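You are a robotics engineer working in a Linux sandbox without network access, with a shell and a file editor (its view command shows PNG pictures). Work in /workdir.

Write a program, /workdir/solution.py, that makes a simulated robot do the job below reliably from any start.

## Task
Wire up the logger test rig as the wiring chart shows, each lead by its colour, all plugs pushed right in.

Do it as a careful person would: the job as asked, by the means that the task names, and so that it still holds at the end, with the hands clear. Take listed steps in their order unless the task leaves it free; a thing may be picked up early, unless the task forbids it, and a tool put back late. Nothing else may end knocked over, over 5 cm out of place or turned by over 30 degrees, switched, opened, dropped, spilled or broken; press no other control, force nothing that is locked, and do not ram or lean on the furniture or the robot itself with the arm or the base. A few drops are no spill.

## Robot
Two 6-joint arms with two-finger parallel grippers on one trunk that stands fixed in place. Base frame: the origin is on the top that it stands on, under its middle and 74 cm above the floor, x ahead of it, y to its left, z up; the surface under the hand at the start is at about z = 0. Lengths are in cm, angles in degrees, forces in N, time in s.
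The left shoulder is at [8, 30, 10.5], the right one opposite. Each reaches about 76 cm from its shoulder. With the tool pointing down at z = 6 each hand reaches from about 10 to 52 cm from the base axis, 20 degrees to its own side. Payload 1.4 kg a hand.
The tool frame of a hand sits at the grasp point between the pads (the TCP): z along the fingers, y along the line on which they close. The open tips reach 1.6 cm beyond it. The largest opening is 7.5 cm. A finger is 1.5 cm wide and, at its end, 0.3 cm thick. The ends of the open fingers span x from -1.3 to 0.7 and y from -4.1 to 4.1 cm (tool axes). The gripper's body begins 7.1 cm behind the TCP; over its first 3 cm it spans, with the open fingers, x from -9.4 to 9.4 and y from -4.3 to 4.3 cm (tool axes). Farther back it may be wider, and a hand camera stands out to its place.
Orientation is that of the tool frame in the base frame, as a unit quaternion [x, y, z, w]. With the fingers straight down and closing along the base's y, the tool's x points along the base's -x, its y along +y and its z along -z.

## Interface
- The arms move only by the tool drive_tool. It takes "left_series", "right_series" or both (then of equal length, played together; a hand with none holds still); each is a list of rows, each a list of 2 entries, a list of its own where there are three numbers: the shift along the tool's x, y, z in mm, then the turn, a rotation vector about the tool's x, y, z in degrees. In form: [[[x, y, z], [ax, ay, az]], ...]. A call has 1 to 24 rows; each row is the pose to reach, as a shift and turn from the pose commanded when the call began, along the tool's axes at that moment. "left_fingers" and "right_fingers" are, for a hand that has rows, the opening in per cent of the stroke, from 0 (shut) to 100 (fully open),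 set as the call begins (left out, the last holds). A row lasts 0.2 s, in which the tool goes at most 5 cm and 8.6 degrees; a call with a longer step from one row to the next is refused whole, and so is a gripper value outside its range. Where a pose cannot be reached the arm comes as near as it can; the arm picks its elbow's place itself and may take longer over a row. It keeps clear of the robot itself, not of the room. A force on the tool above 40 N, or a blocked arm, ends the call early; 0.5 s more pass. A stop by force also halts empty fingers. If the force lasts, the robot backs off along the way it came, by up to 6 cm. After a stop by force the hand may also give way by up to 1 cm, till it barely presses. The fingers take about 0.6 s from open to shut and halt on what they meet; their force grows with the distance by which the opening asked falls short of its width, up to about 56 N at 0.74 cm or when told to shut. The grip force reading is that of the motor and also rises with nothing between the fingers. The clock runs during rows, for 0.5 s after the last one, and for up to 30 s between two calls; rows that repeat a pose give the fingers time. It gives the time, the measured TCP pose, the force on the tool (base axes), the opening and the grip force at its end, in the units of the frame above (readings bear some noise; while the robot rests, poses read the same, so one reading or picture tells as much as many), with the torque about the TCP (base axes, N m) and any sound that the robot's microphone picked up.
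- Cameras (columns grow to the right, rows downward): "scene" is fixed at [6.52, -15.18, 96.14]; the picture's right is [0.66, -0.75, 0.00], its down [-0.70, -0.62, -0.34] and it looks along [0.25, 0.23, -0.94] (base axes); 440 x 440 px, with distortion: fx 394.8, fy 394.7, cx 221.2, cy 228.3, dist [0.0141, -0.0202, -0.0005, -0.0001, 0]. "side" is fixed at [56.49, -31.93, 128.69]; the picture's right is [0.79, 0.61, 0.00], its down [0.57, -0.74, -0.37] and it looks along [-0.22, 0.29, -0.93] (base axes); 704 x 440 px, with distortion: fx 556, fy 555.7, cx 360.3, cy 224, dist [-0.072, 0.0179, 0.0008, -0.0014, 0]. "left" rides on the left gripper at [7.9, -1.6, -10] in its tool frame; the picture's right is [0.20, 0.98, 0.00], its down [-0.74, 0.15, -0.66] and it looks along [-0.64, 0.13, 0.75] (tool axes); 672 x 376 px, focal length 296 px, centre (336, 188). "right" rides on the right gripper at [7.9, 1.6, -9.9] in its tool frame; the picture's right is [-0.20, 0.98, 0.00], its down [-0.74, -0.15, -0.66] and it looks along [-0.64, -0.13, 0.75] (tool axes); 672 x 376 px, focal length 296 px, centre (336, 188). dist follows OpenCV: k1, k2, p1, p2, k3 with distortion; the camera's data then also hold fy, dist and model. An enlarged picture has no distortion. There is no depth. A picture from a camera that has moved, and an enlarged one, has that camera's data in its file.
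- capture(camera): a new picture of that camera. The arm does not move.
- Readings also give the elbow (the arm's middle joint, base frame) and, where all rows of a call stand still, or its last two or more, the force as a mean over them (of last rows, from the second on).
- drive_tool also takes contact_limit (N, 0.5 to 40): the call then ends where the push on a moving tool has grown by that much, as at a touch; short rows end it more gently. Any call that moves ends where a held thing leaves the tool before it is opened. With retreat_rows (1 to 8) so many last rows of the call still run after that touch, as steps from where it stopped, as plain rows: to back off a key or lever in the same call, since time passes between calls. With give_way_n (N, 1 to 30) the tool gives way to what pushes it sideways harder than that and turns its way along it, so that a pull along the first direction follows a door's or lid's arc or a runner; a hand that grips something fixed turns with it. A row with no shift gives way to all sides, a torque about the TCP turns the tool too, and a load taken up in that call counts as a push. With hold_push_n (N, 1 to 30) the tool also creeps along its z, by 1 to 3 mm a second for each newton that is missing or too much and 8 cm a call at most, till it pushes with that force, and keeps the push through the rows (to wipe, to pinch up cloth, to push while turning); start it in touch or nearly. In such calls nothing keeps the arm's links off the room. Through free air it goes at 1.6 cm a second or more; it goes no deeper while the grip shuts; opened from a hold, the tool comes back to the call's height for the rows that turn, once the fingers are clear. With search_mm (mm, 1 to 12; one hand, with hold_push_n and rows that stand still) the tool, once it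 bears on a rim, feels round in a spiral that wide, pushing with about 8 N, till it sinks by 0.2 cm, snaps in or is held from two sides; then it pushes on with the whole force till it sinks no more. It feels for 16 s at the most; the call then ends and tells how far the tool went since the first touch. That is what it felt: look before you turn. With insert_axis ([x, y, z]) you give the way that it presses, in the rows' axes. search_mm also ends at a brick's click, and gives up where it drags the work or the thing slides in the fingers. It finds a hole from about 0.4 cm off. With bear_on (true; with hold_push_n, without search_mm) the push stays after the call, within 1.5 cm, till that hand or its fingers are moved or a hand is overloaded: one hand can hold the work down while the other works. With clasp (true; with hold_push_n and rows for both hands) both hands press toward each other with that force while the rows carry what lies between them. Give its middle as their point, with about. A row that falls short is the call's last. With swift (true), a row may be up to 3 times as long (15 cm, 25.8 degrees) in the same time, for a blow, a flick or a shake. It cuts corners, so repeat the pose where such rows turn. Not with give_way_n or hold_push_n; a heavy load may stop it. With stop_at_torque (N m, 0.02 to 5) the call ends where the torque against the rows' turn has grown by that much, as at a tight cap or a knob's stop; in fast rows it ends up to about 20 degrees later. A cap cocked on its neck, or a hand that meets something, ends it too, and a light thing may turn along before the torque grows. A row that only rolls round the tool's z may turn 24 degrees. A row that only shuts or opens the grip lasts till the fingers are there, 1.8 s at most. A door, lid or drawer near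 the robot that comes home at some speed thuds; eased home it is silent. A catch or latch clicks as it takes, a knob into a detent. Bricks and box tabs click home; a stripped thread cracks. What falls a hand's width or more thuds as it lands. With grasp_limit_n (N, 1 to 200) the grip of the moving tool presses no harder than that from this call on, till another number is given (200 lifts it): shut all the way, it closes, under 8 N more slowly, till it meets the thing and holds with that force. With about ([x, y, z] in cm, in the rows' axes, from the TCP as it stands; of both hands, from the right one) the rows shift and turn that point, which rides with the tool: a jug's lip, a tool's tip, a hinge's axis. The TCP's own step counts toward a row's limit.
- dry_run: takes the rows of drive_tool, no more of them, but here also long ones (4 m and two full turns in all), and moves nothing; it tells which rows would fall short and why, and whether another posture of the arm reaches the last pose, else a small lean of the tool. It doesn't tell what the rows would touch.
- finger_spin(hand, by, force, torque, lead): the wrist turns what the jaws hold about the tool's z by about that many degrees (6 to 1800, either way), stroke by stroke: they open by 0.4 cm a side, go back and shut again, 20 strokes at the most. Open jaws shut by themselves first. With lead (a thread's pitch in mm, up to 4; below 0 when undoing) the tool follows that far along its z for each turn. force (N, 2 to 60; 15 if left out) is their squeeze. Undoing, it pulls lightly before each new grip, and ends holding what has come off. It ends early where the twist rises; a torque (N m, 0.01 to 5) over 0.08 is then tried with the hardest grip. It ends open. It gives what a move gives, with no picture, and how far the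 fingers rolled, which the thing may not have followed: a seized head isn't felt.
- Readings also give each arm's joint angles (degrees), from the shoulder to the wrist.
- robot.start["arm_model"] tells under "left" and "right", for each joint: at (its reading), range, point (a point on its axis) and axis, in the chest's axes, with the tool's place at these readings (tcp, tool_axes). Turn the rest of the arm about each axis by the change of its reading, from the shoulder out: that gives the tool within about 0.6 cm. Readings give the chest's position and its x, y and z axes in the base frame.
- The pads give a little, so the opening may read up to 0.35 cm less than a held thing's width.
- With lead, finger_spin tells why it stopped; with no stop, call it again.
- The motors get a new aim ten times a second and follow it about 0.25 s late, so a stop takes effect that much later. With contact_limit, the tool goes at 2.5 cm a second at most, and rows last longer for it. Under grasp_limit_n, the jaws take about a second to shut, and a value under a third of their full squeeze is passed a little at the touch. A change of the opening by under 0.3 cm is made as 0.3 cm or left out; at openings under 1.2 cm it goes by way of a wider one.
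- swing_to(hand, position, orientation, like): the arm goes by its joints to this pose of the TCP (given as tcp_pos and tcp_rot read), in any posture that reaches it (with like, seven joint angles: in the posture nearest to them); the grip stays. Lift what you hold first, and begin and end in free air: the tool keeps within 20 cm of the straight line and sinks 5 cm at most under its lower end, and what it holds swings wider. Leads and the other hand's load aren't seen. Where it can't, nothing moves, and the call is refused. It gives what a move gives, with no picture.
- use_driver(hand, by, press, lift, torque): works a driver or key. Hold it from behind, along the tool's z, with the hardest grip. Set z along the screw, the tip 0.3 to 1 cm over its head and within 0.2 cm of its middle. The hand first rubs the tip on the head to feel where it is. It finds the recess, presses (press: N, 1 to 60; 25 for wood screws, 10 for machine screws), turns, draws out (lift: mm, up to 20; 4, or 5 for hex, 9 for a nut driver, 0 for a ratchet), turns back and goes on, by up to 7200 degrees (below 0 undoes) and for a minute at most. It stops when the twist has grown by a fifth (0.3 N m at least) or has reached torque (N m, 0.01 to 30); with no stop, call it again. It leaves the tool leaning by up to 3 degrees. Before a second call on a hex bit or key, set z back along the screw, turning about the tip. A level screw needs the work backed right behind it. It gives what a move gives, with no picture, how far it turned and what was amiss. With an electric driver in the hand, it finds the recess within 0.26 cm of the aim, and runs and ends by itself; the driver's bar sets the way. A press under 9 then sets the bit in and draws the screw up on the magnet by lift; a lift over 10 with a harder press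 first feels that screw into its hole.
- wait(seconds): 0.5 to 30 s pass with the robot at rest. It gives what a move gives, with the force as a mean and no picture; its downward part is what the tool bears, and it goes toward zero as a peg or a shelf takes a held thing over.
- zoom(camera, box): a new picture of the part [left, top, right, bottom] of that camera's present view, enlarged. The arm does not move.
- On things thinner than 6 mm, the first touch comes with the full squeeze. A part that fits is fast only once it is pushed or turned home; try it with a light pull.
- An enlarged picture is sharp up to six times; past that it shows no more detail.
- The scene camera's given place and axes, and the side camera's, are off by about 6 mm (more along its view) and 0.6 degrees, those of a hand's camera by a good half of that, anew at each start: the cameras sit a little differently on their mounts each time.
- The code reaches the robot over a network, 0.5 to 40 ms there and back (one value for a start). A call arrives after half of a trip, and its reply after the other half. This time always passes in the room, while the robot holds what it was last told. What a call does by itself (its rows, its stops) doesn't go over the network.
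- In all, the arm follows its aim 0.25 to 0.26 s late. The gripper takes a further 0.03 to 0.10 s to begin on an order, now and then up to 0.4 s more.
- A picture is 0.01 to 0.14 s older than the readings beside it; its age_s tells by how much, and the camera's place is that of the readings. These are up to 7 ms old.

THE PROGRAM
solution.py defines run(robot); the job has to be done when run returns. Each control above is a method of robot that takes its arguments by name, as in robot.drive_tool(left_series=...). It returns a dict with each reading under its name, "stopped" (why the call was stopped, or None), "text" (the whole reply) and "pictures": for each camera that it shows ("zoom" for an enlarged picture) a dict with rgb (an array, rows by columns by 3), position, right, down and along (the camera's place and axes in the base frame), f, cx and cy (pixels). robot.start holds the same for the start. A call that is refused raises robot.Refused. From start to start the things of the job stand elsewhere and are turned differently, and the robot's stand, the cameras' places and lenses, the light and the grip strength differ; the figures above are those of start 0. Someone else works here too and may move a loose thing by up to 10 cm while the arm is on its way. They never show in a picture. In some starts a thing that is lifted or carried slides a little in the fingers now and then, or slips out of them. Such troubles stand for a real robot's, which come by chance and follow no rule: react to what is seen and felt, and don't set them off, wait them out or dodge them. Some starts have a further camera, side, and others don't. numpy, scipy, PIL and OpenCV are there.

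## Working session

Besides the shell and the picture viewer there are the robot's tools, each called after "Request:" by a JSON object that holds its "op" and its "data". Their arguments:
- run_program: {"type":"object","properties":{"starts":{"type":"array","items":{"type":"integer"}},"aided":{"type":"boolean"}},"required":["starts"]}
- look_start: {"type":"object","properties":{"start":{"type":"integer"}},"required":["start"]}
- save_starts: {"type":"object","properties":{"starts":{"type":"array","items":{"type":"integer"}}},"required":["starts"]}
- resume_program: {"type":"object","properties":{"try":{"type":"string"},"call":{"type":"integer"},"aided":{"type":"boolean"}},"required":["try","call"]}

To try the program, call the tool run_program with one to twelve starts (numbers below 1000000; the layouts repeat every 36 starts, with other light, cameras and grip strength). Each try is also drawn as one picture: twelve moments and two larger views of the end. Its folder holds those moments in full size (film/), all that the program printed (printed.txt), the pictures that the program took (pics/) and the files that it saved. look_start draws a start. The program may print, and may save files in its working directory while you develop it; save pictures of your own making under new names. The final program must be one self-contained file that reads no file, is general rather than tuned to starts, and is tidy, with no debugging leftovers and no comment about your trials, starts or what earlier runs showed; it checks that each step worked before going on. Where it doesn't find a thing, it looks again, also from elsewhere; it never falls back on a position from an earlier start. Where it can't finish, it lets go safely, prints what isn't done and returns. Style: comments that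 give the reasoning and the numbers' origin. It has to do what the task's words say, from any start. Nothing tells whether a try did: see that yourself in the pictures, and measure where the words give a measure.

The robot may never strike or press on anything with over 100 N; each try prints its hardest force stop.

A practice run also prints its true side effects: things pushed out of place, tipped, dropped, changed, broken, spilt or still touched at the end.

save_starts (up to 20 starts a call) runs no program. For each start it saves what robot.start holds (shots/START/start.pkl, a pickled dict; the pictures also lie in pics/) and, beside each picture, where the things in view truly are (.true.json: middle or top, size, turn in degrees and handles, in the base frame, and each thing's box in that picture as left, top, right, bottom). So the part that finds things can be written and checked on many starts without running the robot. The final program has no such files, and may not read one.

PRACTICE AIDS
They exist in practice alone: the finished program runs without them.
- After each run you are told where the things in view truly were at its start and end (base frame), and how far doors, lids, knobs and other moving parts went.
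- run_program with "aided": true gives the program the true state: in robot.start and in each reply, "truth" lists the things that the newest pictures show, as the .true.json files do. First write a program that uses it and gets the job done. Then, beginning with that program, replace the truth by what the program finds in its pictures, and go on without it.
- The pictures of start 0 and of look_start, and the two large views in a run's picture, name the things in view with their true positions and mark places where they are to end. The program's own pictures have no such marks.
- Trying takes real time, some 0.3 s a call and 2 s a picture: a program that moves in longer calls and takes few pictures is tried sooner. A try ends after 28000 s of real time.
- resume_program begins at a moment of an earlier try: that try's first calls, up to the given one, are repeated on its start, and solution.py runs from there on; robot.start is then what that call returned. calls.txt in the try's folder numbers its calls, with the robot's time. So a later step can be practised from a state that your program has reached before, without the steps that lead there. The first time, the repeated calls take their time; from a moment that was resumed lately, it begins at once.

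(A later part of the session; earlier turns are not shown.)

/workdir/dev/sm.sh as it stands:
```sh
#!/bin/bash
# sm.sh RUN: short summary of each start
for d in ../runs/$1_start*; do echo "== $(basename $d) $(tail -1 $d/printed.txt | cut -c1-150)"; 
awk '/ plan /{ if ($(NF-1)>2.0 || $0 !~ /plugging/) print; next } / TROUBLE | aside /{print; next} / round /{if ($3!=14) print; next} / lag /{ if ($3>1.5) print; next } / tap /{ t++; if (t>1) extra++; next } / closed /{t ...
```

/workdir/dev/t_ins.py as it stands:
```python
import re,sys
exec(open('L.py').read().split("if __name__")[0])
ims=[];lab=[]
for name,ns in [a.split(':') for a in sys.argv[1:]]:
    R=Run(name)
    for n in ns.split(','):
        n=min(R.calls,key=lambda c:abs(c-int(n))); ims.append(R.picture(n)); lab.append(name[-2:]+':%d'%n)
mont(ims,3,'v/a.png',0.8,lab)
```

View /workdir/dev/v/a.png

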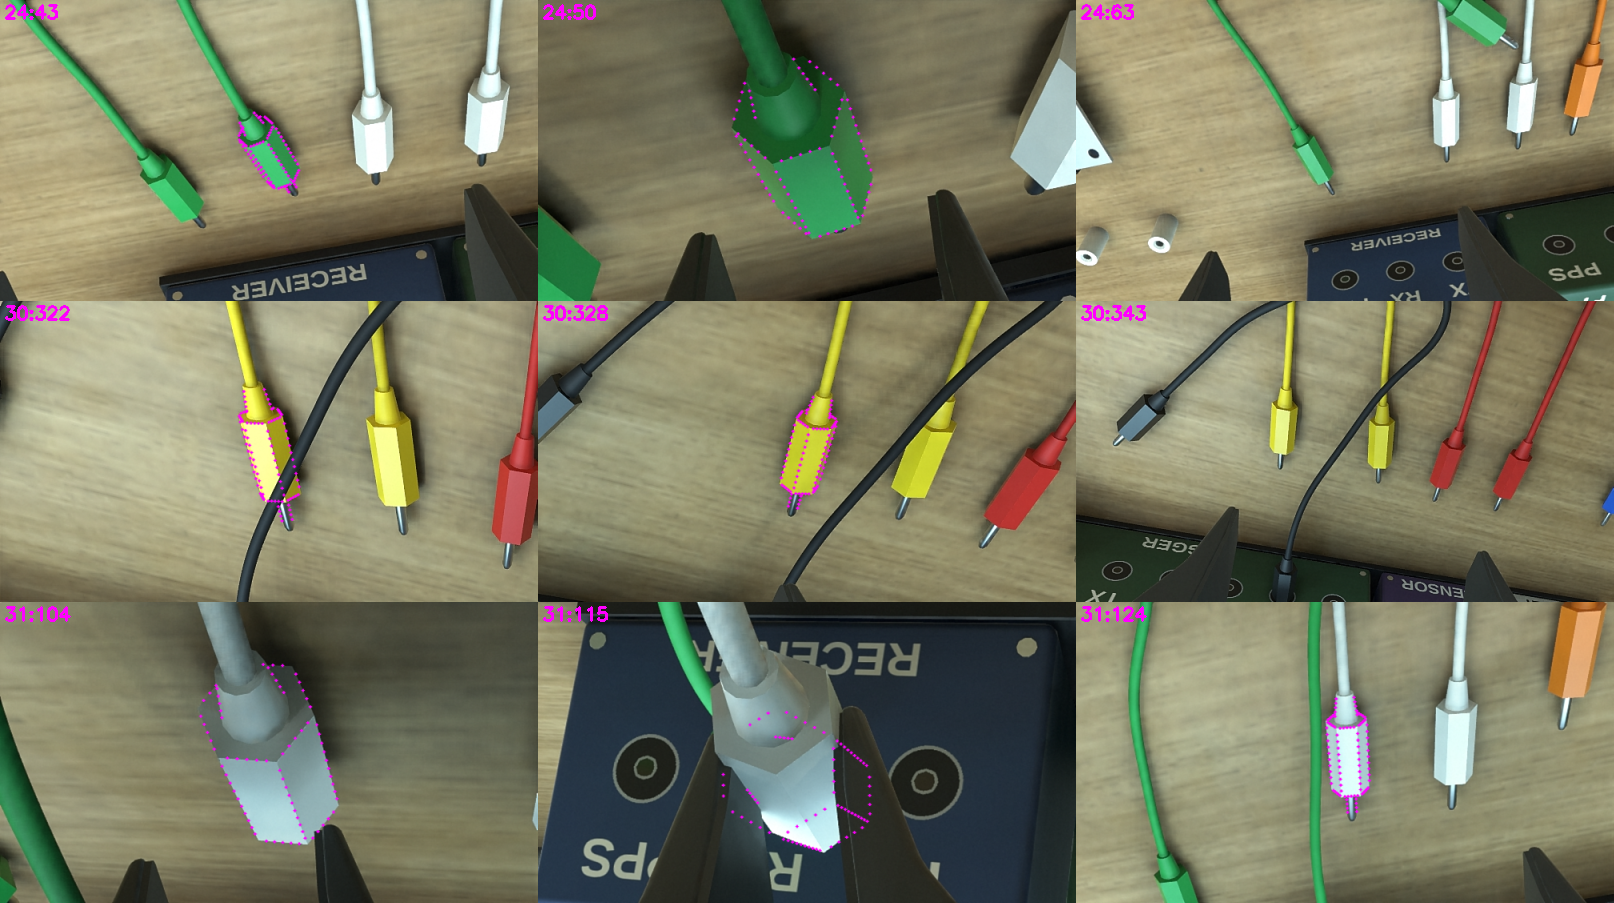

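Request:
{"op": "run_program", "data": {"starts": [32,33,34,35,0,1,2,3,4,5,6,17], "aided": true}}

```text
start 32: the program ran to its end; ended at 976 s after 946 calls; force stops 0; side effects: none; picture: runs/028_start32/film.png
truly, at the start (base frame, cm): red patch lead middle [19.0, 34.8, 0.3]; red patch plug middle [29.4, 34.8, 0.6], turned -101.0 degrees; red patch plug middle [28.7, 30.9, 0.6], turned -101.0 degrees; black patch lead middle [21.1, 11.9, 0.3]; black patch plug middle [30.3, 17.0, 0.6], turned -72.0 degrees; black patch plug middle [31.5, 13.2, 0.6], turned -74.0 degrees; blue patch lead middle [32.0, 45.6, 0.3]; blue patch plug middle [41.8, 49.5, 0.6], turned -79.0 degrees; blue patch plug middle [42.5, 45.5, 0.6], turned -79.0 degrees; yellow patch lead middle [21.1, 23.7, 0.3]; yellow patch plug middle [31.3, 26.0, 0.6], turned -88.0 degrees; yellow patch plug middle [31.5, 22.0, 0.6], turned -88.0 degrees; green patch lead middle [23.8, -18.1, 0.3]; green patch plug middle [32.6, -12.4, 0.6], turned -68.0 degrees; green patch plug middle [34.1, -16.1, 0.6], turned -68.0 degrees; orange patch lead middle [22.7, 7.1, 0.3]
truly, at the end (base frame, cm): red patch lead middle [28.7, 28.5, 2.4]; red patch plug middle [37.6, 37.5, 4.6], turned -90.0 degrees; red patch plug middle [37.6, 19.2, 4.6], turned -90.0 degrees; black patch lead middle [32.2, 20.5, 3.8]; black patch plug middle [37.6, 34.1, 4.6], turned -88.0 degrees; black patch plug middle [37.6, 15.7, 4.6], turned -90.0 degrees; blue patch lead middle [29.4, 20.4, 3.5]; blue patch plug middle [37.6, 12.3, 4.6], turned -90.0 degrees; blue patch plug middle [37.6, 28.3, 4.6], turned -90.0 degrees; yellow patch lead middle [28.4, 16.8, 2.3]; yellow patch plug middle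 [37.6, 24.9, 4.6], turned -90.0 degrees; yellow patch plug middle [37.6, 8.9, 4.6], turned -90.0 degrees; green patch lead middle [28.3, -3.3, 2.9]; green patch plug middle [37.6, 5.5, 4.6], turned -90.0 degrees; green patch plug middle [37.7, -10.5, 4.6], turned -90.0 degrees; orange patch lead middle [32.1, 3.3, 3.9]
All 14 plugs are right in.

start 33: the program ran to its end; ended at 905 s after 880 calls; force stops 0; side effects: none; picture: runs/028_start33/film.png
truly, at the start (base frame, cm): red patch lead middle [19.8, 18.1, 0.5]; red patch plug middle [29.8, 20.1, 0.6], turned 105.0 degrees; red patch plug middle [29.7, 16.6, 0.6], turned 77.0 degrees; black patch lead middle [20.9, 0.6, 0.3]; black patch plug middle [31.4, 1.2, 0.6], turned -98.0 degrees; black patch plug middle [30.9, -2.8, 0.6], turned -98.0 degrees; blue patch lead middle [21.8, 25.3, 0.3]; blue patch plug middle [32.1, 27.6, 0.6], turned -89.0 degrees; blue patch plug middle [32.2, 23.6, 0.6], turned -89.0 degrees; yellow patch lead middle [24.2, 8.0, 0.3]; yellow patch plug middle [34.3, 10.4, 0.6], turned -90.0 degrees; yellow patch plug middle [34.7, 6.4, 0.6], turned -88.0 degrees; green patch lead middle [19.4, -26.3, 0.3]; green patch plug middle [29.9, -26.3, 0.6], turned -101.0 degrees; green patch plug middle [29.2, -30.3, 0.6], turned -101.0 degrees; orange patch lead middle [21.0, -9.4, 0.3]
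truly, at the end (base frame, cm): red patch lead middle [30.6, 13.9, 3.4]; red patch plug middle [38.1, 23.6, 4.6], turned 92.0 degrees; red patch plug middle [38.7, 5.2, 4.6], turned 92.0 degrees; black patch lead middle [30.1, 8.9, 2.8]; black patch plug middle [38.2, 20.2, 4.6], turned -87.0 degrees; black patch plug middle [38.9, 1.8, 4.6], turned -88.0 degrees; blue patch lead middle [30.6, 6.1, 3.1]; blue patch plug middle [39.0, -1.6, 4.6], turned -88.0 degrees; blue patch plug middle [38.4, 14.4, 4.6], turned -88.0 degrees; yellow patch lead middle [30.0, 4.0, 2.5]; yellow patch plug middle [38.5, 11.0, 4.6], turned -88.0 degrees; yellow patch plug middle [39.1, -5.0, 4.6], turned -89.0 degrees; green patch lead middle [31.5, -16.5, 3.2]; green patch plug middle [39.9, -24.4, 4.6], turned -88.0 degrees; green patch plug middle [39.3, -8.4, 4.6], turned -87.0 degrees; orange patch lead middle [29.7, -16.8, 2.6]
All 14 plugs are right in.

start 34: the program ran to its end; ended at 893 s after 866 calls; force stops 0; side effects: none; picture: runs/028_start34/film.png
truly, at the start (base frame, cm): red patch lead middle [19.6, 19.0, 0.5]; red patch plug middle [30.3, 19.3, 0.6], turned -96.0 degrees; red patch plug middle [29.4, 16.2, 0.6], turned -94.0 degrees; black patch lead middle [20.3, 0.8, 0.3]; black patch plug middle [30.6, 2.9, 0.6], turned -90.0 degrees; black patch plug middle [30.7, -1.1, 0.6], turned -90.0 degrees; blue patch lead middle [19.0, 21.4, 0.3]; blue patch plug middle [26.4, 28.7, 0.6], turned -58.0 degrees; blue patch plug middle [28.8, 25.5, 0.6], turned -58.0 degrees; yellow patch lead middle [22.6, 11.1, 0.3]; yellow patch plug middle [33.0, 12.6, 0.6], turned -93.0 degrees; yellow patch plug middle [32.8, 8.6, 0.6],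 turned -93.0 degrees; green patch lead middle [19.3, -29.0, 0.3]; green patch plug middle [29.3, -25.8, 0.6], turned -83.0 degrees; green patch plug middle [29.8, -29.7, 0.6], turned -83.0 degrees; orange patch lead middle [21.4, -6.4, 0.3]
truly, at the end (base frame, cm): red patch lead middle [31.4, 11.2, 2.5]; red patch plug middle [39.9, 21.8, 4.6], turned -89.0 degrees; red patch plug middle [40.0, 3.4, 4.6], turned -90.0 degrees; black patch lead middle [31.0, 9.0, 2.5]; black patch plug middle [39.9, 18.4, 4.6], turned -90.0 degrees; black patch plug middle [40.0, 0.1, 4.6], turned -90.0 degrees; blue patch lead middle [32.0, 4.5, 3.3]; blue patch plug middle [40.0, -3.3, 4.6], turned -90.0 degrees; blue patch plug middle [40.0, 12.6, 4.6], turned -90.0 degrees; yellow patch lead middle [32.6, 2.0, 2.9]; yellow patch plug middle [40.0, -6.7, 4.6], turned -90.0 degrees; yellow patch plug middle [40.0, 9.2, 4.6], turned -90.0 degrees; green patch lead middle [30.9, -19.3, 2.8]; green patch plug middle [40.1, -10.2, 4.6], turned -89.0 degrees; green patch plug middle [40.1, -26.2, 4.6], turned -90.0 degrees; orange patch lead middle [30.1, -18.3, 2.8]
All 14 plugs are right in.

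start 35: the program ran to its end; ended at 945 s after 895 calls; force stops 0; side effects: none; picture: runs/028_start35/film.png
truly, at the start (base frame, cm): red patch lead middle [26.8, 9.3, 0.3]; red patch plug middle [36.8, 12.6, 0.6], turned -83.0 degrees; red patch plug middle [37.3, 8.6, 0.6], turned -83.0 degrees; black patch lead middle [28.4, -3.9, 0.3]; black patch plug middle [38.7, -2.2, 0.6], turned -92.0 degrees; black patch plug middle [38.6, -6.2, 0.6], turned -92.0 degrees; blue patch lead middle [26.2, 17.6, 0.3]; blue patch plug middle [35.0, 23.3, 0.6], turned -68.0 degrees; blue patch plug middle [36.5, 19.5, 0.6], turned -68.0 degrees; yellow patch lead middle [27.5, 2.0, 0.3]; yellow patch plug middle [37.5, 5.1, 0.6], turned -84.0 degrees; yellow patch plug middle [38.0, 1.1, 0.6], turned -84.0 degrees; green patch lead middle [30.7, -37.9, 0.3]; green patch plug middle [39.5, -32.1, 0.6], turned -67.0 degrees; green patch plug middle [41.0, -35.8, 0.6], turned -67.0 degrees; orange patch lead middle [29.6, -14.8, 0.3]
truly, at the end (base frame, cm): red patch lead middle [35.8, 7.5, 2.6]; red patch plug middle [44.8, 16.7, 4.6], turned -90.0 degrees; red patch plug middle [44.7, -1.7, 4.6], turned -90.0 degrees; black patch lead middle [36.4, 2.8, 2.5]; black patch plug middle [44.7, 13.2, 4.6], turned -90.0 degrees; black patch plug middle [44.7, -5.1, 4.6], turned -90.0 degrees; blue patch lead middle [36.7, -0.6, 3.4]; blue patch plug middle [44.7, -8.5, 4.6], turned -90.0 degrees; blue patch plug middle [44.7, 7.5, 4.6], turned -90.0 degrees; yellow patch lead middle [35.9, -2.0, 2.5]; yellow patch plug middle [44.7, 4.1, 4.6], turned -90.0 degrees; yellow patch plug middle [44.6, -11.9, 4.6], turned -91.0 degrees; green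 patch lead middle [35.3, -24.3, 2.8]; green patch plug middle [44.6, -15.3, 4.6], turned -90.0 degrees; green patch plug middle [44.5, -31.3, 4.6], turned -90.0 degrees; orange patch lead middle [35.5, -23.3, 2.8]
All 14 plugs are right in.

start 0: the program ran to its end; ended at 876 s after 877 calls; force stops 0; side effects: none; picture: runs/028_start0/film.png
truly, at the start (base frame, cm): red patch lead middle [26.1, 23.4, 0.3]; red patch plug middle [36.5, 24.6, 0.6], turned -95.0 degrees; red patch plug middle [36.2, 20.6, 0.6], turned -95.0 degrees; black patch lead middle [29.1, 7.3, 0.3]; black patch plug middle [39.5, 8.0, 0.6], turned -98.0 degrees; black patch plug middle [39.3, 4.0, 0.6], turned -99.0 degrees; blue patch lead middle [29.3, 32.4, 0.3]; blue patch plug middle [39.7, 34.4, 0.6], turned -90.0 degrees; blue patch plug middle [39.7, 30.4, 0.6], turned -90.0 degrees; yellow patch lead middle [26.5, 15.0, 0.3]; yellow patch plug middle [37.2, 16.4, 0.6], turned -87.0 degrees; yellow patch plug middle [36.3, 12.9, 0.6], turned -92.0 degrees; green patch lead middle [26.7, -19.4, 0.3]; green patch plug middle [37.2, -20.2, 0.6], turned -105.0 degrees; green patch plug middle [36.1, -24.1, 0.6], turned -105.0 degrees; orange patch lead middle [25.7, -3.8, 0.3]
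truly, at the end (base frame, cm): red patch lead middle [35.2, 21.2, 2.5]; red patch plug middle [44.3, 30.5, 4.6], turned -91.0 degrees; red patch plug middle [43.8, 12.1, 4.6], turned -91.0 degrees; black patch lead middle [35.1, 18.1, 2.5]; black patch plug middle [44.2, 27.1, 4.6], turned -91.0 degrees; black patch plug middle [43.8, 8.7, 4.6], turned -92.0 degrees; blue patch lead middle [35.7, 13.5, 3.4]; blue patch plug middle [43.7, 5.3, 4.6], turned -92.0 degrees; blue patch plug middle [44.1, 21.3, 4.6], turned -91.0 degrees; yellow patch lead middle [34.5, 10.2, 2.4]; yellow patch plug middle [44.0, 17.9, 4.6], turned -91.0 degrees; yellow patch plug middle [43.6, 1.9, 4.6], turned -92.0 degrees; green patch lead middle [35.3, -9.5, 2.9]; green patch plug middle [43.1, -17.5, 4.6], turned -92.0 degrees; green patch plug middle [43.5, -1.5, 4.6], turned -91.0 degrees; orange patch lead middle [33.7, -8.1, 2.4]
All 14 plugs are right in.

start 1: the program ran to its end; ended at 937 s after 900 calls; force stops 0; side effects: none; picture: runs/028_start1/film.png
truly, at the start (base frame, cm): red patch lead middle [19.5, 20.0, 0.3]; red patch plug middle [29.9, 19.1, 0.6], turned -106.0 degrees; red patch plug middle [28.8, 15.3, 0.6], turned -106.0 degrees; black patch lead middle [22.6, 1.3, 0.4]; black patch plug middle [33.1, 2.1, 0.6], turned -92.0 degrees; black patch plug middle [32.7, -1.8, 0.6], turned -98.0 degrees; blue patch lead middle [23.7, 30.2, 0.3]; blue patch plug middle [34.2, 29.3, 0.6], turned -106.0 degrees; blue patch plug middle [33.1, 25.5, 0.6], turned -106.0 degrees; yellow patch lead middle [19.3, 6.0, 0.4]; yellow patch plug middle [28.8, 10.5, 0.6], turned -74.0 degrees; yellow patch plug middle [29.7, 6.6, 0.6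], turned -79.0 degrees; green patch lead middle [22.3, -33.7, 0.3]; green patch plug middle [30.1, -27.0, 0.6], turned -54.0 degrees; green patch plug middle [32.4, -30.2, 0.6], turned -54.0 degrees; orange patch lead middle [19.9, -9.8, 0.3]
truly, at the end (base frame, cm): red patch lead middle [31.1, 17.2, 2.6]; red patch plug middle [40.1, 26.4, 4.6], turned -90.0 degrees; red patch plug middle [40.1, 8.0, 4.6], turned -90.0 degrees; black patch lead middle [32.0, 11.8, 5.1]; black patch plug middle [40.0, 4.6, 4.6], turned -90.0 degrees; black patch plug middle [40.1, 23.0, 4.6], turned -90.0 degrees; blue patch lead middle [32.3, 9.2, 2.7]; blue patch plug middle [40.1, 1.2, 4.6], turned -90.0 degrees; blue patch plug middle [40.1, 17.2, 4.6], turned -90.0 degrees; yellow patch lead middle [31.8, 7.2, 3.9]; yellow patch plug middle [40.1, 13.8, 4.6], turned -90.0 degrees; yellow patch plug middle [40.1, -2.2, 4.6], turned -91.0 degrees; green patch lead middle [32.0, -13.7, 3.4]; green patch plug middle [40.0, -21.6, 4.6], turned -90.0 degrees; green patch plug middle [40.1, -5.6, 4.6], turned -90.0 degrees; orange patch lead middle [30.2, -13.7, 2.4]
All 14 plugs are right in.

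start 2: the program ran to its end; ended at 917 s after 905 calls; force stops 0; side effects: none; picture: runs/028_start2/film.png
truly, at the start (base frame, cm): red patch lead middle [21.3, 16.9, 0.3]; red patch plug middle [31.8, 17.4, 0.6], turned -97.0 degrees; red patch plug middle [31.4, 14.6, 0.6], turned -94.0 degrees; black patch lead middle [19.2, 0.7, 0.3]; black patch plug middle [29.5, 2.8, 0.6], turned -90.0 degrees; black patch plug middle [29.6, -1.2, 0.6], turned -90.0 degrees; blue patch lead middle [20.0, 20.8, 0.3]; blue patch plug middle [28.9, 26.4, 0.6], turned -67.0 degrees; blue patch plug middle [30.4, 22.7, 0.6], turned -68.0 degrees; yellow patch lead middle [22.1, 8.5, 0.3]; yellow patch plug middle [32.2, 10.4, 0.6], turned -91.0 degrees; yellow patch plug middle [32.6, 6.5, 0.6], turned -93.0 degrees; green patch lead middle [21.7, -29.6, 1.1]; green patch plug middle [31.5, -25.6, 0.6], turned -70.0 degrees; green patch plug middle [31.8, -29.0, 0.6], turned -82.0 degrees; orange patch lead middle [20.3, -10.8, 0.3]
truly, at the end (base frame, cm): red patch lead middle [30.1, 10.4, 3.0]; red patch plug middle [37.4, 21.6, 4.6], turned -86.0 degrees; red patch plug middle [38.6, 3.2, 4.6], turned -86.0 degrees; black patch lead middle [30.2, 6.3, 2.7]; black patch plug middle [37.6, 18.2, 4.6], turned -86.0 degrees; black patch plug middle [38.8, -0.2, 4.6], turned -86.0 degrees; blue patch lead middle [29.8, 5.5, 3.7]; blue patch plug middle [39.0, -3.5, 4.6], turned -87.0 degrees; blue patch plug middle [38.0, 12.4, 4.6], turned -87.0 degrees; yellow patch lead middle [29.9, 1.5, 2.3]; yellow patch plug middle [38.2, 9.0, 4.6], turned -86.0 degrees; yellow patch plug middle [39.3, -6.9, 4.6], turned -87.0 degrees; green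 patch lead middle [30.8, -20.0, 3.1]; green patch plug middle [39.5, -10.3, 4.6], turned -85.0 degrees; green patch plug middle [40.5, -26.3, 4.6], turned -86.0 degrees; orange patch lead middle [30.0, -19.1, 3.2]
All 14 plugs are right in.

start 3: the program ran to its end; ended at 878 s after 859 calls; force stops 0; side effects: none; picture: runs/028_start3/film.png
truly, at the start (base frame, cm): red patch lead middle [15.6, 13.5, 0.3]; red patch plug middle [25.3, 17.4, 0.6], turned -79.0 degrees; red patch plug middle [26.1, 13.4, 0.6], turned -79.0 degrees; black patch lead middle [26.1, -2.7, 0.3]; black patch plug middle [35.9, 1.1, 0.6], turned -80.0 degrees; black patch plug middle [36.6, -2.8, 0.6], turned -80.0 degrees; blue patch lead middle [23.2, 29.4, 0.3]; blue patch plug middle [33.3, 26.4, 0.6], turned -118.0 degrees; blue patch plug middle [31.4, 22.9, 0.6], turned -118.0 degrees; yellow patch lead middle [24.4, 10.6, 0.3]; yellow patch plug middle [35.1, 12.1, 0.6], turned -112.0 degrees; yellow patch plug middle [33.6, 8.4, 0.6], turned -112.0 degrees; green patch lead middle [17.8, -26.6, 0.3]; green patch plug middle [27.5, -22.5, 0.6], turned -78.0 degrees; green patch plug middle [28.3, -26.4, 0.6], turned -78.0 degrees; orange patch lead middle [23.4, -10.6, 0.3]
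truly, at the end (base frame, cm): red patch lead middle [31.5, 15.6, 2.9]; red patch plug middle [40.4, 24.8, 4.6], turned -89.0 degrees; red patch plug middle [40.6, 6.4, 4.6], turned -90.0 degrees; black patch lead middle [31.6, 12.0, 2.5]; black patch plug middle [40.4, 21.4, 4.6], turned -89.0 degrees; black patch plug middle [40.6, 3.0, 4.6], turned -90.0 degrees; blue patch lead middle [32.5, 7.5, 3.4]; blue patch plug middle [40.6, -0.4, 4.6], turned -90.0 degrees; blue patch plug middle [40.5, 15.6, 4.6], turned -89.0 degrees; yellow patch lead middle [31.6, 3.2, 2.3]; yellow patch plug middle [40.5, 12.2, 4.6], turned -89.0 degrees; yellow patch plug middle [40.6, -3.8, 4.6], turned -90.0 degrees; green patch lead middle [31.5, -15.7, 2.4]; green patch plug middle [40.7, -7.2, 4.6], turned -89.0 degrees; green patch plug middle [40.8, -23.2, 4.6], turned -90.0 degrees; orange patch lead middle [30.9, -15.3, 2.5]
All 14 plugs are right in.

start 4: the program ran to its end; ended at 850 s after 850 calls; force stops 0; side effects: none; picture: runs/028_start4/film.png
truly, at the start (base frame, cm): red patch lead middle [14.6, 13.5, 0.3]; red patch plug middle [24.7, 16.5, 0.6], turned -85.0 degrees; red patch plug middle [25.0, 12.5, 0.6], turned -85.0 degrees; black patch lead middle [26.6, 0.8, 0.3]; black patch plug middle [37.0, 2.3, 0.6], turned -93.0 degrees; black patch plug middle [36.8, -1.7, 0.6], turned -93.0 degrees; blue patch lead middle [19.6, 28.0, 0.3]; blue patch plug middle [30.1, 28.1, 0.6], turned -100.0 degrees; blue patch plug middle [29.4, 24.2, 0.6], turned -100.0 degrees; yellow patch lead middle [26.6, 10.9, 0.3]; yellow patch plug middle [36.6, 14.7, 0.6], turned -99.0 degrees; yellow patch plug middle [36.0, 10.7, 0.6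], turned -99.0 degrees; green patch lead middle [18.5, -26.4, 0.3]; green patch plug middle [28.5, -23.2, 0.6], turned -83.0 degrees; green patch plug middle [29.0, -27.2, 0.6], turned -83.0 degrees; orange patch lead middle [23.8, -6.1, 0.3]
truly, at the end (base frame, cm): red patch lead middle [31.6, 20.8, 2.6]; red patch plug middle [40.5, 30.1, 4.6], turned -90.0 degrees; red patch plug middle [40.5, 11.7, 4.6], turned -90.0 degrees; black patch lead middle [33.9, 17.3, 3.0]; black patch plug middle [40.5, 8.3, 4.6], turned -90.0 degrees; black patch plug middle [40.5, 26.7, 4.6], turned -90.0 degrees; blue patch lead middle [32.5, 12.9, 2.9]; blue patch plug middle [40.6, 4.9, 4.6], turned -90.0 degrees; blue patch plug middle [40.5, 20.9, 4.6], turned -90.0 degrees; yellow patch lead middle [31.7, 9.7, 2.9]; yellow patch plug middle [40.5, 17.5, 4.6], turned -90.0 degrees; yellow patch plug middle [40.6, 1.5, 4.6], turned -90.0 degrees; green patch lead middle [32.6, -9.9, 3.4]; green patch plug middle [40.6, -17.9, 4.6], turned -90.0 degrees; green patch plug middle [40.6, -1.9, 4.6], turned -90.0 degrees; orange patch lead middle [30.7, -9.8, 2.4]
All 14 plugs are right in.

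start 5: the program ran to its end; ended at 894 s after 871 calls; force stops 0; side effects: none; picture: runs/028_start5/film.png
truly, at the start (base frame, cm): red patch lead middle [29.8, 14.2, 0.3]; red patch plug middle [40.3, 14.2, 0.6], turned -101.0 degrees; red patch plug middle [39.6, 10.3, 0.6], turned -101.0 degrees; black patch lead middle [26.4, -6.8, 0.3]; black patch plug middle [36.5, -3.8, 0.6], turned -85.0 degrees; black patch plug middle [36.8, -7.8, 0.6], turned -85.0 degrees; blue patch lead middle [26.4, 24.3, 0.3]; blue patch plug middle [36.9, 24.7, 0.6], turned -99.0 degrees; blue patch plug middle [36.3, 20.7, 0.6], turned -99.0 degrees; yellow patch lead middle [31.2, 3.7, 0.3]; yellow patch plug middle [41.7, 4.2, 0.6], turned -99.0 degrees; yellow patch plug middle [41.1, 0.2, 0.6], turned -99.0 degrees; green patch lead middle [30.6, -34.8, 0.3]; green patch plug middle [40.5, -31.1, 0.6], turned -81.0 degrees; green patch plug middle [41.1, -35.1, 0.6], turned -81.0 degrees; orange patch lead middle [30.4, -15.7, 0.3]
truly, at the end (base frame, cm): red patch lead middle [37.0, 11.1, 2.5]; red patch plug middle [45.8, 19.5, 4.6], turned -90.0 degrees; red patch plug middle [45.7, 1.1, 4.6], turned -91.0 degrees; black patch lead middle [39.3, 7.3, 3.1]; black patch plug middle [45.6, -2.3, 4.6], turned -91.0 degrees; black patch plug middle [45.8, 16.1, 4.6], turned -90.0 degrees; blue patch lead middle [37.5, 2.5, 3.6]; blue patch plug middle [45.6, -5.7, 4.6], turned -91.0 degrees; blue patch plug middle [45.8, 10.3, 4.6], turned -90.0 degrees; yellow patch lead middle [39.0, 2.1, 3.4]; yellow patch plug middle [45.7, 6.9, 4.6], turned -91.0 degrees; yellow patch plug middle [45.6, -9.1, 4.6], turned -91.0 degrees; green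 patch lead middle [36.9, -20.7, 2.9]; green patch plug middle [45.4, -28.5, 4.6], turned -91.0 degrees; green patch plug middle [45.5, -12.5, 4.6], turned -90.0 degrees; orange patch lead middle [35.6, -19.4, 2.7]
All 14 plugs are right in.

start 6: the program ran to its end; ended at 945 s after 917 calls; force stops 0; side effects: none; picture: runs/028_start6/film.png
truly, at the start (base frame, cm): red patch lead middle [26.2, 15.9, 0.3]; red patch plug middle [37.6, 18.4, 0.6], turned -83.0 degrees; red patch plug middle [35.1, 14.4, 0.6], turned -77.0 degrees; black patch lead middle [27.9, -2.7, 0.3]; black patch plug middle [37.3, 1.9, 0.6], turned -75.0 degrees; black patch plug middle [38.4, -2.0, 0.6], turned -75.0 degrees; blue patch lead middle [26.7, 29.4, 0.3]; blue patch plug middle [37.0, 31.4, 0.6], turned -90.0 degrees; blue patch plug middle [37.0, 27.4, 0.6], turned -90.0 degrees; yellow patch lead middle [27.6, 11.2, 0.4]; yellow patch plug middle [37.1, 10.5, 0.6], turned -111.0 degrees; yellow patch plug middle [38.0, 6.9, 0.6], turned -105.0 degrees; green patch lead middle [42.1, -30.7, 0.3]; green patch plug middle [52.5, -29.1, 0.6], turned -92.0 degrees; green patch plug middle [52.4, -33.1, 0.6], turned -92.0 degrees; orange patch lead middle [28.1, -9.6, 0.3]
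truly, at the end (base frame, cm): red patch lead middle [34.7, 17.1, 2.5]; red patch plug middle [43.1, 27.2, 4.6], turned -88.0 degrees; red patch plug middle [43.6, 8.9, 4.6], turned -89.0 degrees; black patch lead middle [34.8, 14.5, 2.7]; black patch plug middle [43.2, 23.9, 4.6], turned -89.0 degrees; black patch plug middle [43.6, 5.5, 4.6], turned -89.0 degrees; blue patch lead middle [35.3, 9.8, 3.4]; blue patch plug middle [43.7, 2.1, 4.6], turned -89.0 degrees; blue patch plug middle [43.3, 18.0, 4.6], turned -88.0 degrees; yellow patch lead middle [34.4, 6.6, 2.3]; yellow patch plug middle [43.4, 14.6, 4.6], turned -88.0 degrees; yellow patch plug middle [43.8, -1.3, 4.6], turned -89.0 degrees; green patch lead middle [35.3, -13.5, 3.6]; green patch plug middle [44.3, -20.7, 4.6], turned -89.0 degrees; green patch plug middle [43.9, -4.7, 4.6], turned -89.0 degrees; orange patch lead middle [34.2, -12.2, 2.6]
All 14 plugs are right in.

start 17: the program ran to its end; ended at 1129 s after 1062 calls; force stops 1, the hardest at 40 N; side effects: none; picture: runs/028_start17/film.png
truly, at the start (base frame, cm): red patch lead middle [19.0, 18.0, 0.3]; red patch plug middle [28.7, 22.8, 0.6], turned -71.0 degrees; red patch plug middle [29.0, 19.3, 0.6], turned -73.0 degrees; black patch lead middle [20.9, 1.3, 0.3]; black patch plug middle [29.9, 6.8, 0.6], turned -65.0 degrees; black patch plug middle [30.6, 4.1, 0.6], turned -63.0 degrees; blue patch lead middle [34.8, 34.9, 0.3]; blue patch plug middle [45.1, 36.9, 0.6], turned -90.0 degrees; blue patch plug middle [45.1, 32.9, 0.6], turned -90.0 degrees; yellow patch lead middle [23.9, 13.4, 0.4]; yellow patch plug middle [34.1, 15.4, 0.6], turned -90.0 degrees; yellow patch plug middle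 [34.1, 11.4, 0.6], turned -90.0 degrees; green patch lead middle [23.9, -28.6, 0.3]; green patch plug middle [32.4, -22.4, 0.6], turned -65.0 degrees; green patch plug middle [34.1, -26.1, 0.6], turned -65.0 degrees; orange patch lead middle [23.8, -3.4, 0.3]
truly, at the end (base frame, cm): red patch lead middle [31.0, 15.4, 2.2]; red patch plug middle [38.4, 26.8, 4.6], turned -88.0 degrees; red patch plug middle [38.9, 8.4, 4.6], turned -88.0 degrees; black patch lead middle [34.7, 9.4, 3.9]; black patch plug middle [38.5, 23.4, 4.6], turned -87.0 degrees; black patch plug middle [39.1, 5.0, 4.6], turned -89.0 degrees; blue patch lead middle [30.5, 9.6, 3.5]; blue patch plug middle [39.2, 1.6, 4.6], turned -88.0 degrees; blue patch plug middle [38.7, 17.6, 4.6], turned -88.0 degrees; yellow patch lead middle [30.3, 6.8, 2.0]; yellow patch plug middle [38.8, 14.2, 4.6], turned -88.0 degrees; yellow patch plug middle [39.3, -1.8, 4.6], turned -89.0 degrees; green patch lead middle [30.3, -14.5, 2.9]; green patch plug middle [39.4, -5.2, 4.6], turned -88.0 degrees; green patch plug middle [39.8, -21.2, 4.6], turned -88.0 degrees; orange patch lead middle [34.9, -7.7, 4.1]
All 14 plugs are right in.
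```

```bash
cd /workdir/dev; ./sm.sh 028 14; grep -n -i "force" ../runs/028_start17/calls.txt | head
```

```text
== 028_start0 All 14 plugs are right in.
524 plan LOGGER GND left cable [35. 5. 0. 0. 2.05] 2 cost 1.70 1.87
533 aside [-5.1 7.09 0.6] 0.00 0.74
extra taps 2 snaps 14
== 028_start1 All 14 plugs are right in.
775 plan SUPPLY GND left cable [35. 6.2 0. 24. 1.4] -4 cost 2.52 5.38
787 aside [-10.11 0.14 0.6] 0.00 1.17
extra taps 2 snaps 14
== 028_start17 All 14 plugs are right in.
142 inspect LOGGER TX 1.21 0.83 1.00
393 plan SUPPLY GND right cable [35. 5. 0. 12. 2.05] 0 cost 1.80 2.77
401 aside [-14.88 6.78 0.6] 0.00 0.70
705 plan LOGGER SCL left plugging [42. 2.1 0. -8. 2.6] 0 cost 2.50 2.54
745 push (9, 18, 21, 21, 17, 8) [1.27 0.23 0.16] 
747 TROUBLE yellow a lead has caught on the pin
765 plan LOGGER SCL left cable [35. 4. 22. -24. 2.15] -14 cost 2.38 1.50
775 TROUBLE yellow the fingers did not close on the plug alone
792 plan LOGGER SCL left body [0. 1.2 0. 0. 2.6] -16 cost 2.96 1.40
802 aside [-14.78 7.91 0.6] 0.00 1.52
807 lag 2.69 [-14.45 7.87 4.38]
807 TROUBLE yellow a lead has caught
825 plan LOGGER SCL left plugging [35. 2.1 0. 16. 2.05] -12 cost 2.63 2.86
840 lag 2.15 [-15.57 9.29 9.53]
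== 028_start2 All 14 plugs are right in.
583 plan LOGGER PWR left cable [35. 4. 0. -12. 2.05] -2 cost 1.80 2.40
591 aside [-8.71 24.5 0.6] 0.00 0.52
833 inspect LOGGER GND 1.23 0.73 0.97
857 round 13
extra taps 0 snaps 14
== 028_start3 All 14 plugs are right in.
432 plan RECEIVER TX right cable [35. 5. 0. 12. 1.4] 0 cost 2.03 2.73
440 aside [-8.18 -12.28 0.6] 4.85 0.47
extra taps 0 snaps 14
== 028_start32 All 14 plugs are right in.
537 TROUBLE red a pose was out of reach
556 TROUBLE red a pose was out of reach
573 plan LOGGER PWR left body [20. 1.2 0. 14. 2.6] 0 cost 1.60 1.70
581 aside [-10.15 19.04 0.6] 0.00 0.39
604 TROUBLE red a pose was out of reach
623 TROUBLE red a pose was out of reach
extra taps 0 snaps 14
== 028_start33 All 14 plugs are right in.
605 TROUBLE yellow stopped in row 3 (right hand): the held thing left the tool; the commanded pose is now the 
extra taps 0 snaps 14
== 028_start34 All 14 plugs are right in.
extra taps 2 snaps 14
== 028_start35 All 14 plugs are right in.
654 TROUBLE red something holds the hand off
extra taps 2 snaps 14
== 028_start4 All 14 plugs are right in.
443 plan LOGGER PWR left plugging [42. 2.1 0. 8. 2.05] 0 cost 2.44 3.16
extra taps 0 snaps 14
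== 028_start5 All 14 plugs are right in.
extra taps 2 snaps 14
== 028_start6 All 14 plugs are right in.
331 plan LOGGER GND left cable [20. 7.5 0. 12. 2.05] 0 cost 2.10 2.46
339 aside [-14.43 1.89 0.6] 0.00 0.33
extra taps 0 snaps 14
```

```bash
cd /workdir/dev && f(){ awk -v a=$2 -v b=$3 '$1>=a && $1<=b' ../runs/$1/notes.txt | sed -e 's/  */ /g; s/\[ /[/g; s/ \]/]/g' | cut -c1-130; echo; }; f 028_start17 700 935; python3 - <<'E'
import pickle
D=pickle.load(open('../runs/028_start17/log.pkl','rb'))
for i,(n,k,r) in enumerate(D['log']):
    if isinstance(r,str): print(i+1,r[:200])
    elif r.get('stopped'): print(i+1,r['stopped'][:200])
E
python3 t_ins.py 028_start17:696,699,709,721,727,737,752,765,792,825,829,850
```

```text
705 study yellow [-5.93 13.24 0.58] 1.76 0.02 0.82 1.00
705 way 1.26 [0. 0. 0.] [-1.1 0.42 1.]
705 plan LOGGER SCL left plugging [42. 2.1 0. -8. 2.6] 0 cost 2.50 2.54
709 perch 0.83 0.65 [-0.02 -0.14 0. 0.13 0.64 0.93]
718 closed 1.20 [0.01 -0.32 0.07] [0.75 0.05 -0.33 -2.45 -4.22 0.58]
718 way 0.61 [0. 0. 0.] [0. 0. 1.]
723 grip 0.73 [-0.16 0.12 0.23 8.88 -3.9 0.54]
723 room 0.74 0
730 lag 1.43 [-5.29 -0.11 8.72]
731 lag 0.75 [-5.29 -0.11 7.27]
734 grip 0.74 [0.11 0.09 -0.24 -0.37 4.45 1.91]
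740 tap LOGGER SCL [0.29 0.13 0.06] [0.03 -0.29 0.12 -0.47 0.24 0.09]
741 in 0.83 [0.22 0.13]
742 push (9, 11, 14, 14, 10, 8) [1.08 0.23 0.12] 
743 push (9, 13, 16, 16, 12, 8) [1.25 0.22 0.12] 
744 push (9, 15, 18, 18, 14, 8) [1.28 0.22 0.17] 
745 push (9, 18, 21, 21, 17, 8) [1.27 0.23 0.16] 
746 push (6, 3, 1, 0) [1.15 0.16 0.03] 
747 TROUBLE yellow a lead has caught on the pin
753 find yellow [(1.44, [-4.8, 12.2]), (1.07, [-2.0, 16.9]), (0.76, [-5.2, 17.1])]
765 study yellow [-7.2 12.28 2.55] 2.43 0.40 0.86 1.00
765 way 0.02 [0. 0. 0.] [-0.64 0.24 1.]
765 plan LOGGER SCL left cable [35. 4. 22. -24. 2.15] -14 cost 2.38 1.50
769 perch 0.84 0.80 [-0.07 -0.07 -0.03 -0.18 0.28 -0.72]
775 closed 1.81 the force on the too [-0.02 0.03 0.15] 0
775 TROUBLE yellow the fingers did not close on the plug alone
780 find yellow [(1.42, [-4.9, 12.3]), (1.08, [-2.1, 16.9]), (0.8, [-5.3, 16.9])]
792 study yellow [-7.28 12.41 2.57] 1.11 0.40 0.83 1.00
792 way 0.14 [0. 0. 0.] [0.01 -0.45 1.]
792 plan LOGGER SCL left body [0. 1.2 0. 0. 2.6] -16 cost 2.96 1.40
796 perch 0.94 1.00 [-0.04 -0.05 0.03 -0.11 -0.1 -0.81]
802 closed 1.09 [-0.02 -0.12 0.06] 0
802 aside [-14.78 7.91 0.6] 0.00 1.52
806 lag 1.30 [-12.58 9. 4.38]
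807 lag 2.69 [-14.45 7.87 4.38]
807 TROUBLE yellow a lead has caught
813 find yellow [(1.37, [-6.7, 9.3]), (1.01, [-1.7, 16.9]), (0.82, [-3.7, 16.5])]
825 study yellow [-7.98 9.77 0.7] -21.46 0.01 0.83 1.00
825 way 1.62 [0. 0. 0.] [-0.69 -0.19 1.]
825 plan LOGGER SCL left plugging [35. 2.1 0. 16. 2.05] -12 cost 2.63 2.86
829 perch 0.81 0.63 [0.09 0.03 0.07 0.43 0.01 0.15]
834 closed 1.22 [-0.07 -0. -0.09] [-0.08 0.27 0.43 0.95 -0.88 0.1]
834 way 0.52 [-2.39 -2.17 0.] [-0.54 0.21 1.]
838 lag 0.80 [-13.55 8.51 6.03]
839 lag 1.44 [-14.56 8.9 7.78]
840 lag 2.15 [-15.57 9.29 9.53]
840 TROUBLE yellow a lead has caught
846 find yellow [(1.33, [-6.8, 9.0]), (1.08, [-1.7, 17.1]), (0.76, [-9.9, 19.8])]
858 study yellow [-8.06 9.41 0.67] -20.28 0.02 0.85 1.00
858 way 0.35 [0. 0. 0.] [-0.69 -0.21 1.]
858 plan LOGGER SCL left plugging [42. 1.8 0. 16. 2.05] -10 cost 2.84 3.09
862 perch 0.84 1.00 [0.05 0.07 0.07 0.99 0.24 0.51]
866 closed 1.20 [0.02 -0.05 0.05] 0
866 way 0.36 [-1.85 -0.86 0.] [-0.54 0.2 1.]
872 grip 0.78 [-0.19 0.06 0.19 6.47 -5.37 -1.88]
872 room 0.51 0
883 grip 0.75 [0.11 0.11 -0.21 1.14 3.8 2.04]
889 tap LOGGER SCL [0.3 0.1 0.07] 0
890 in 0.90 [0.21 0.16]
891 push (9, 11, 14, 14, 10, 8) [1.47 0.24 0.18] snap 
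892 push (11, 14, 14, 10, 8) [1.49 0.23 0.22] 
893 push (6, 3, 1, 0) [1.33 0.13 0.13] 
899 inspect LOGGER SCL 1.33 0.84 1.00
903 find blue [(1.55, [6.8, 34.4]), (1.51, [6.9, 38.4])]
915 study blue [5.57 34.45 0.57] -2.21 0.02 0.79 1.00
915 way 0.00 [0. 0. 0.] [-0.58 0.02 1.]
915 plan SENSOR SDA left plugging [35. 1.8 0. -16. 2.6] 0 cost 0.30 0.96
919 perch 1.00 0.78 [-0.11 0.02 -0.01 0.06 0.36 0.14]
922 closed 1.06 [0.1 -0.06 0.16] 0
922 way 0.00 [0. 0. 0.] [-0.58 0.02 1.]
928 grip 0.94 [0.06 0.11 0.11 -4.03 -1.88 -0.47]
928 room 0.13 0

775 stopped in row 1 (left hand): the force on the tool passed its limit at 40 N (the readings are from after the stop); the commanded pose is now the measured one
```

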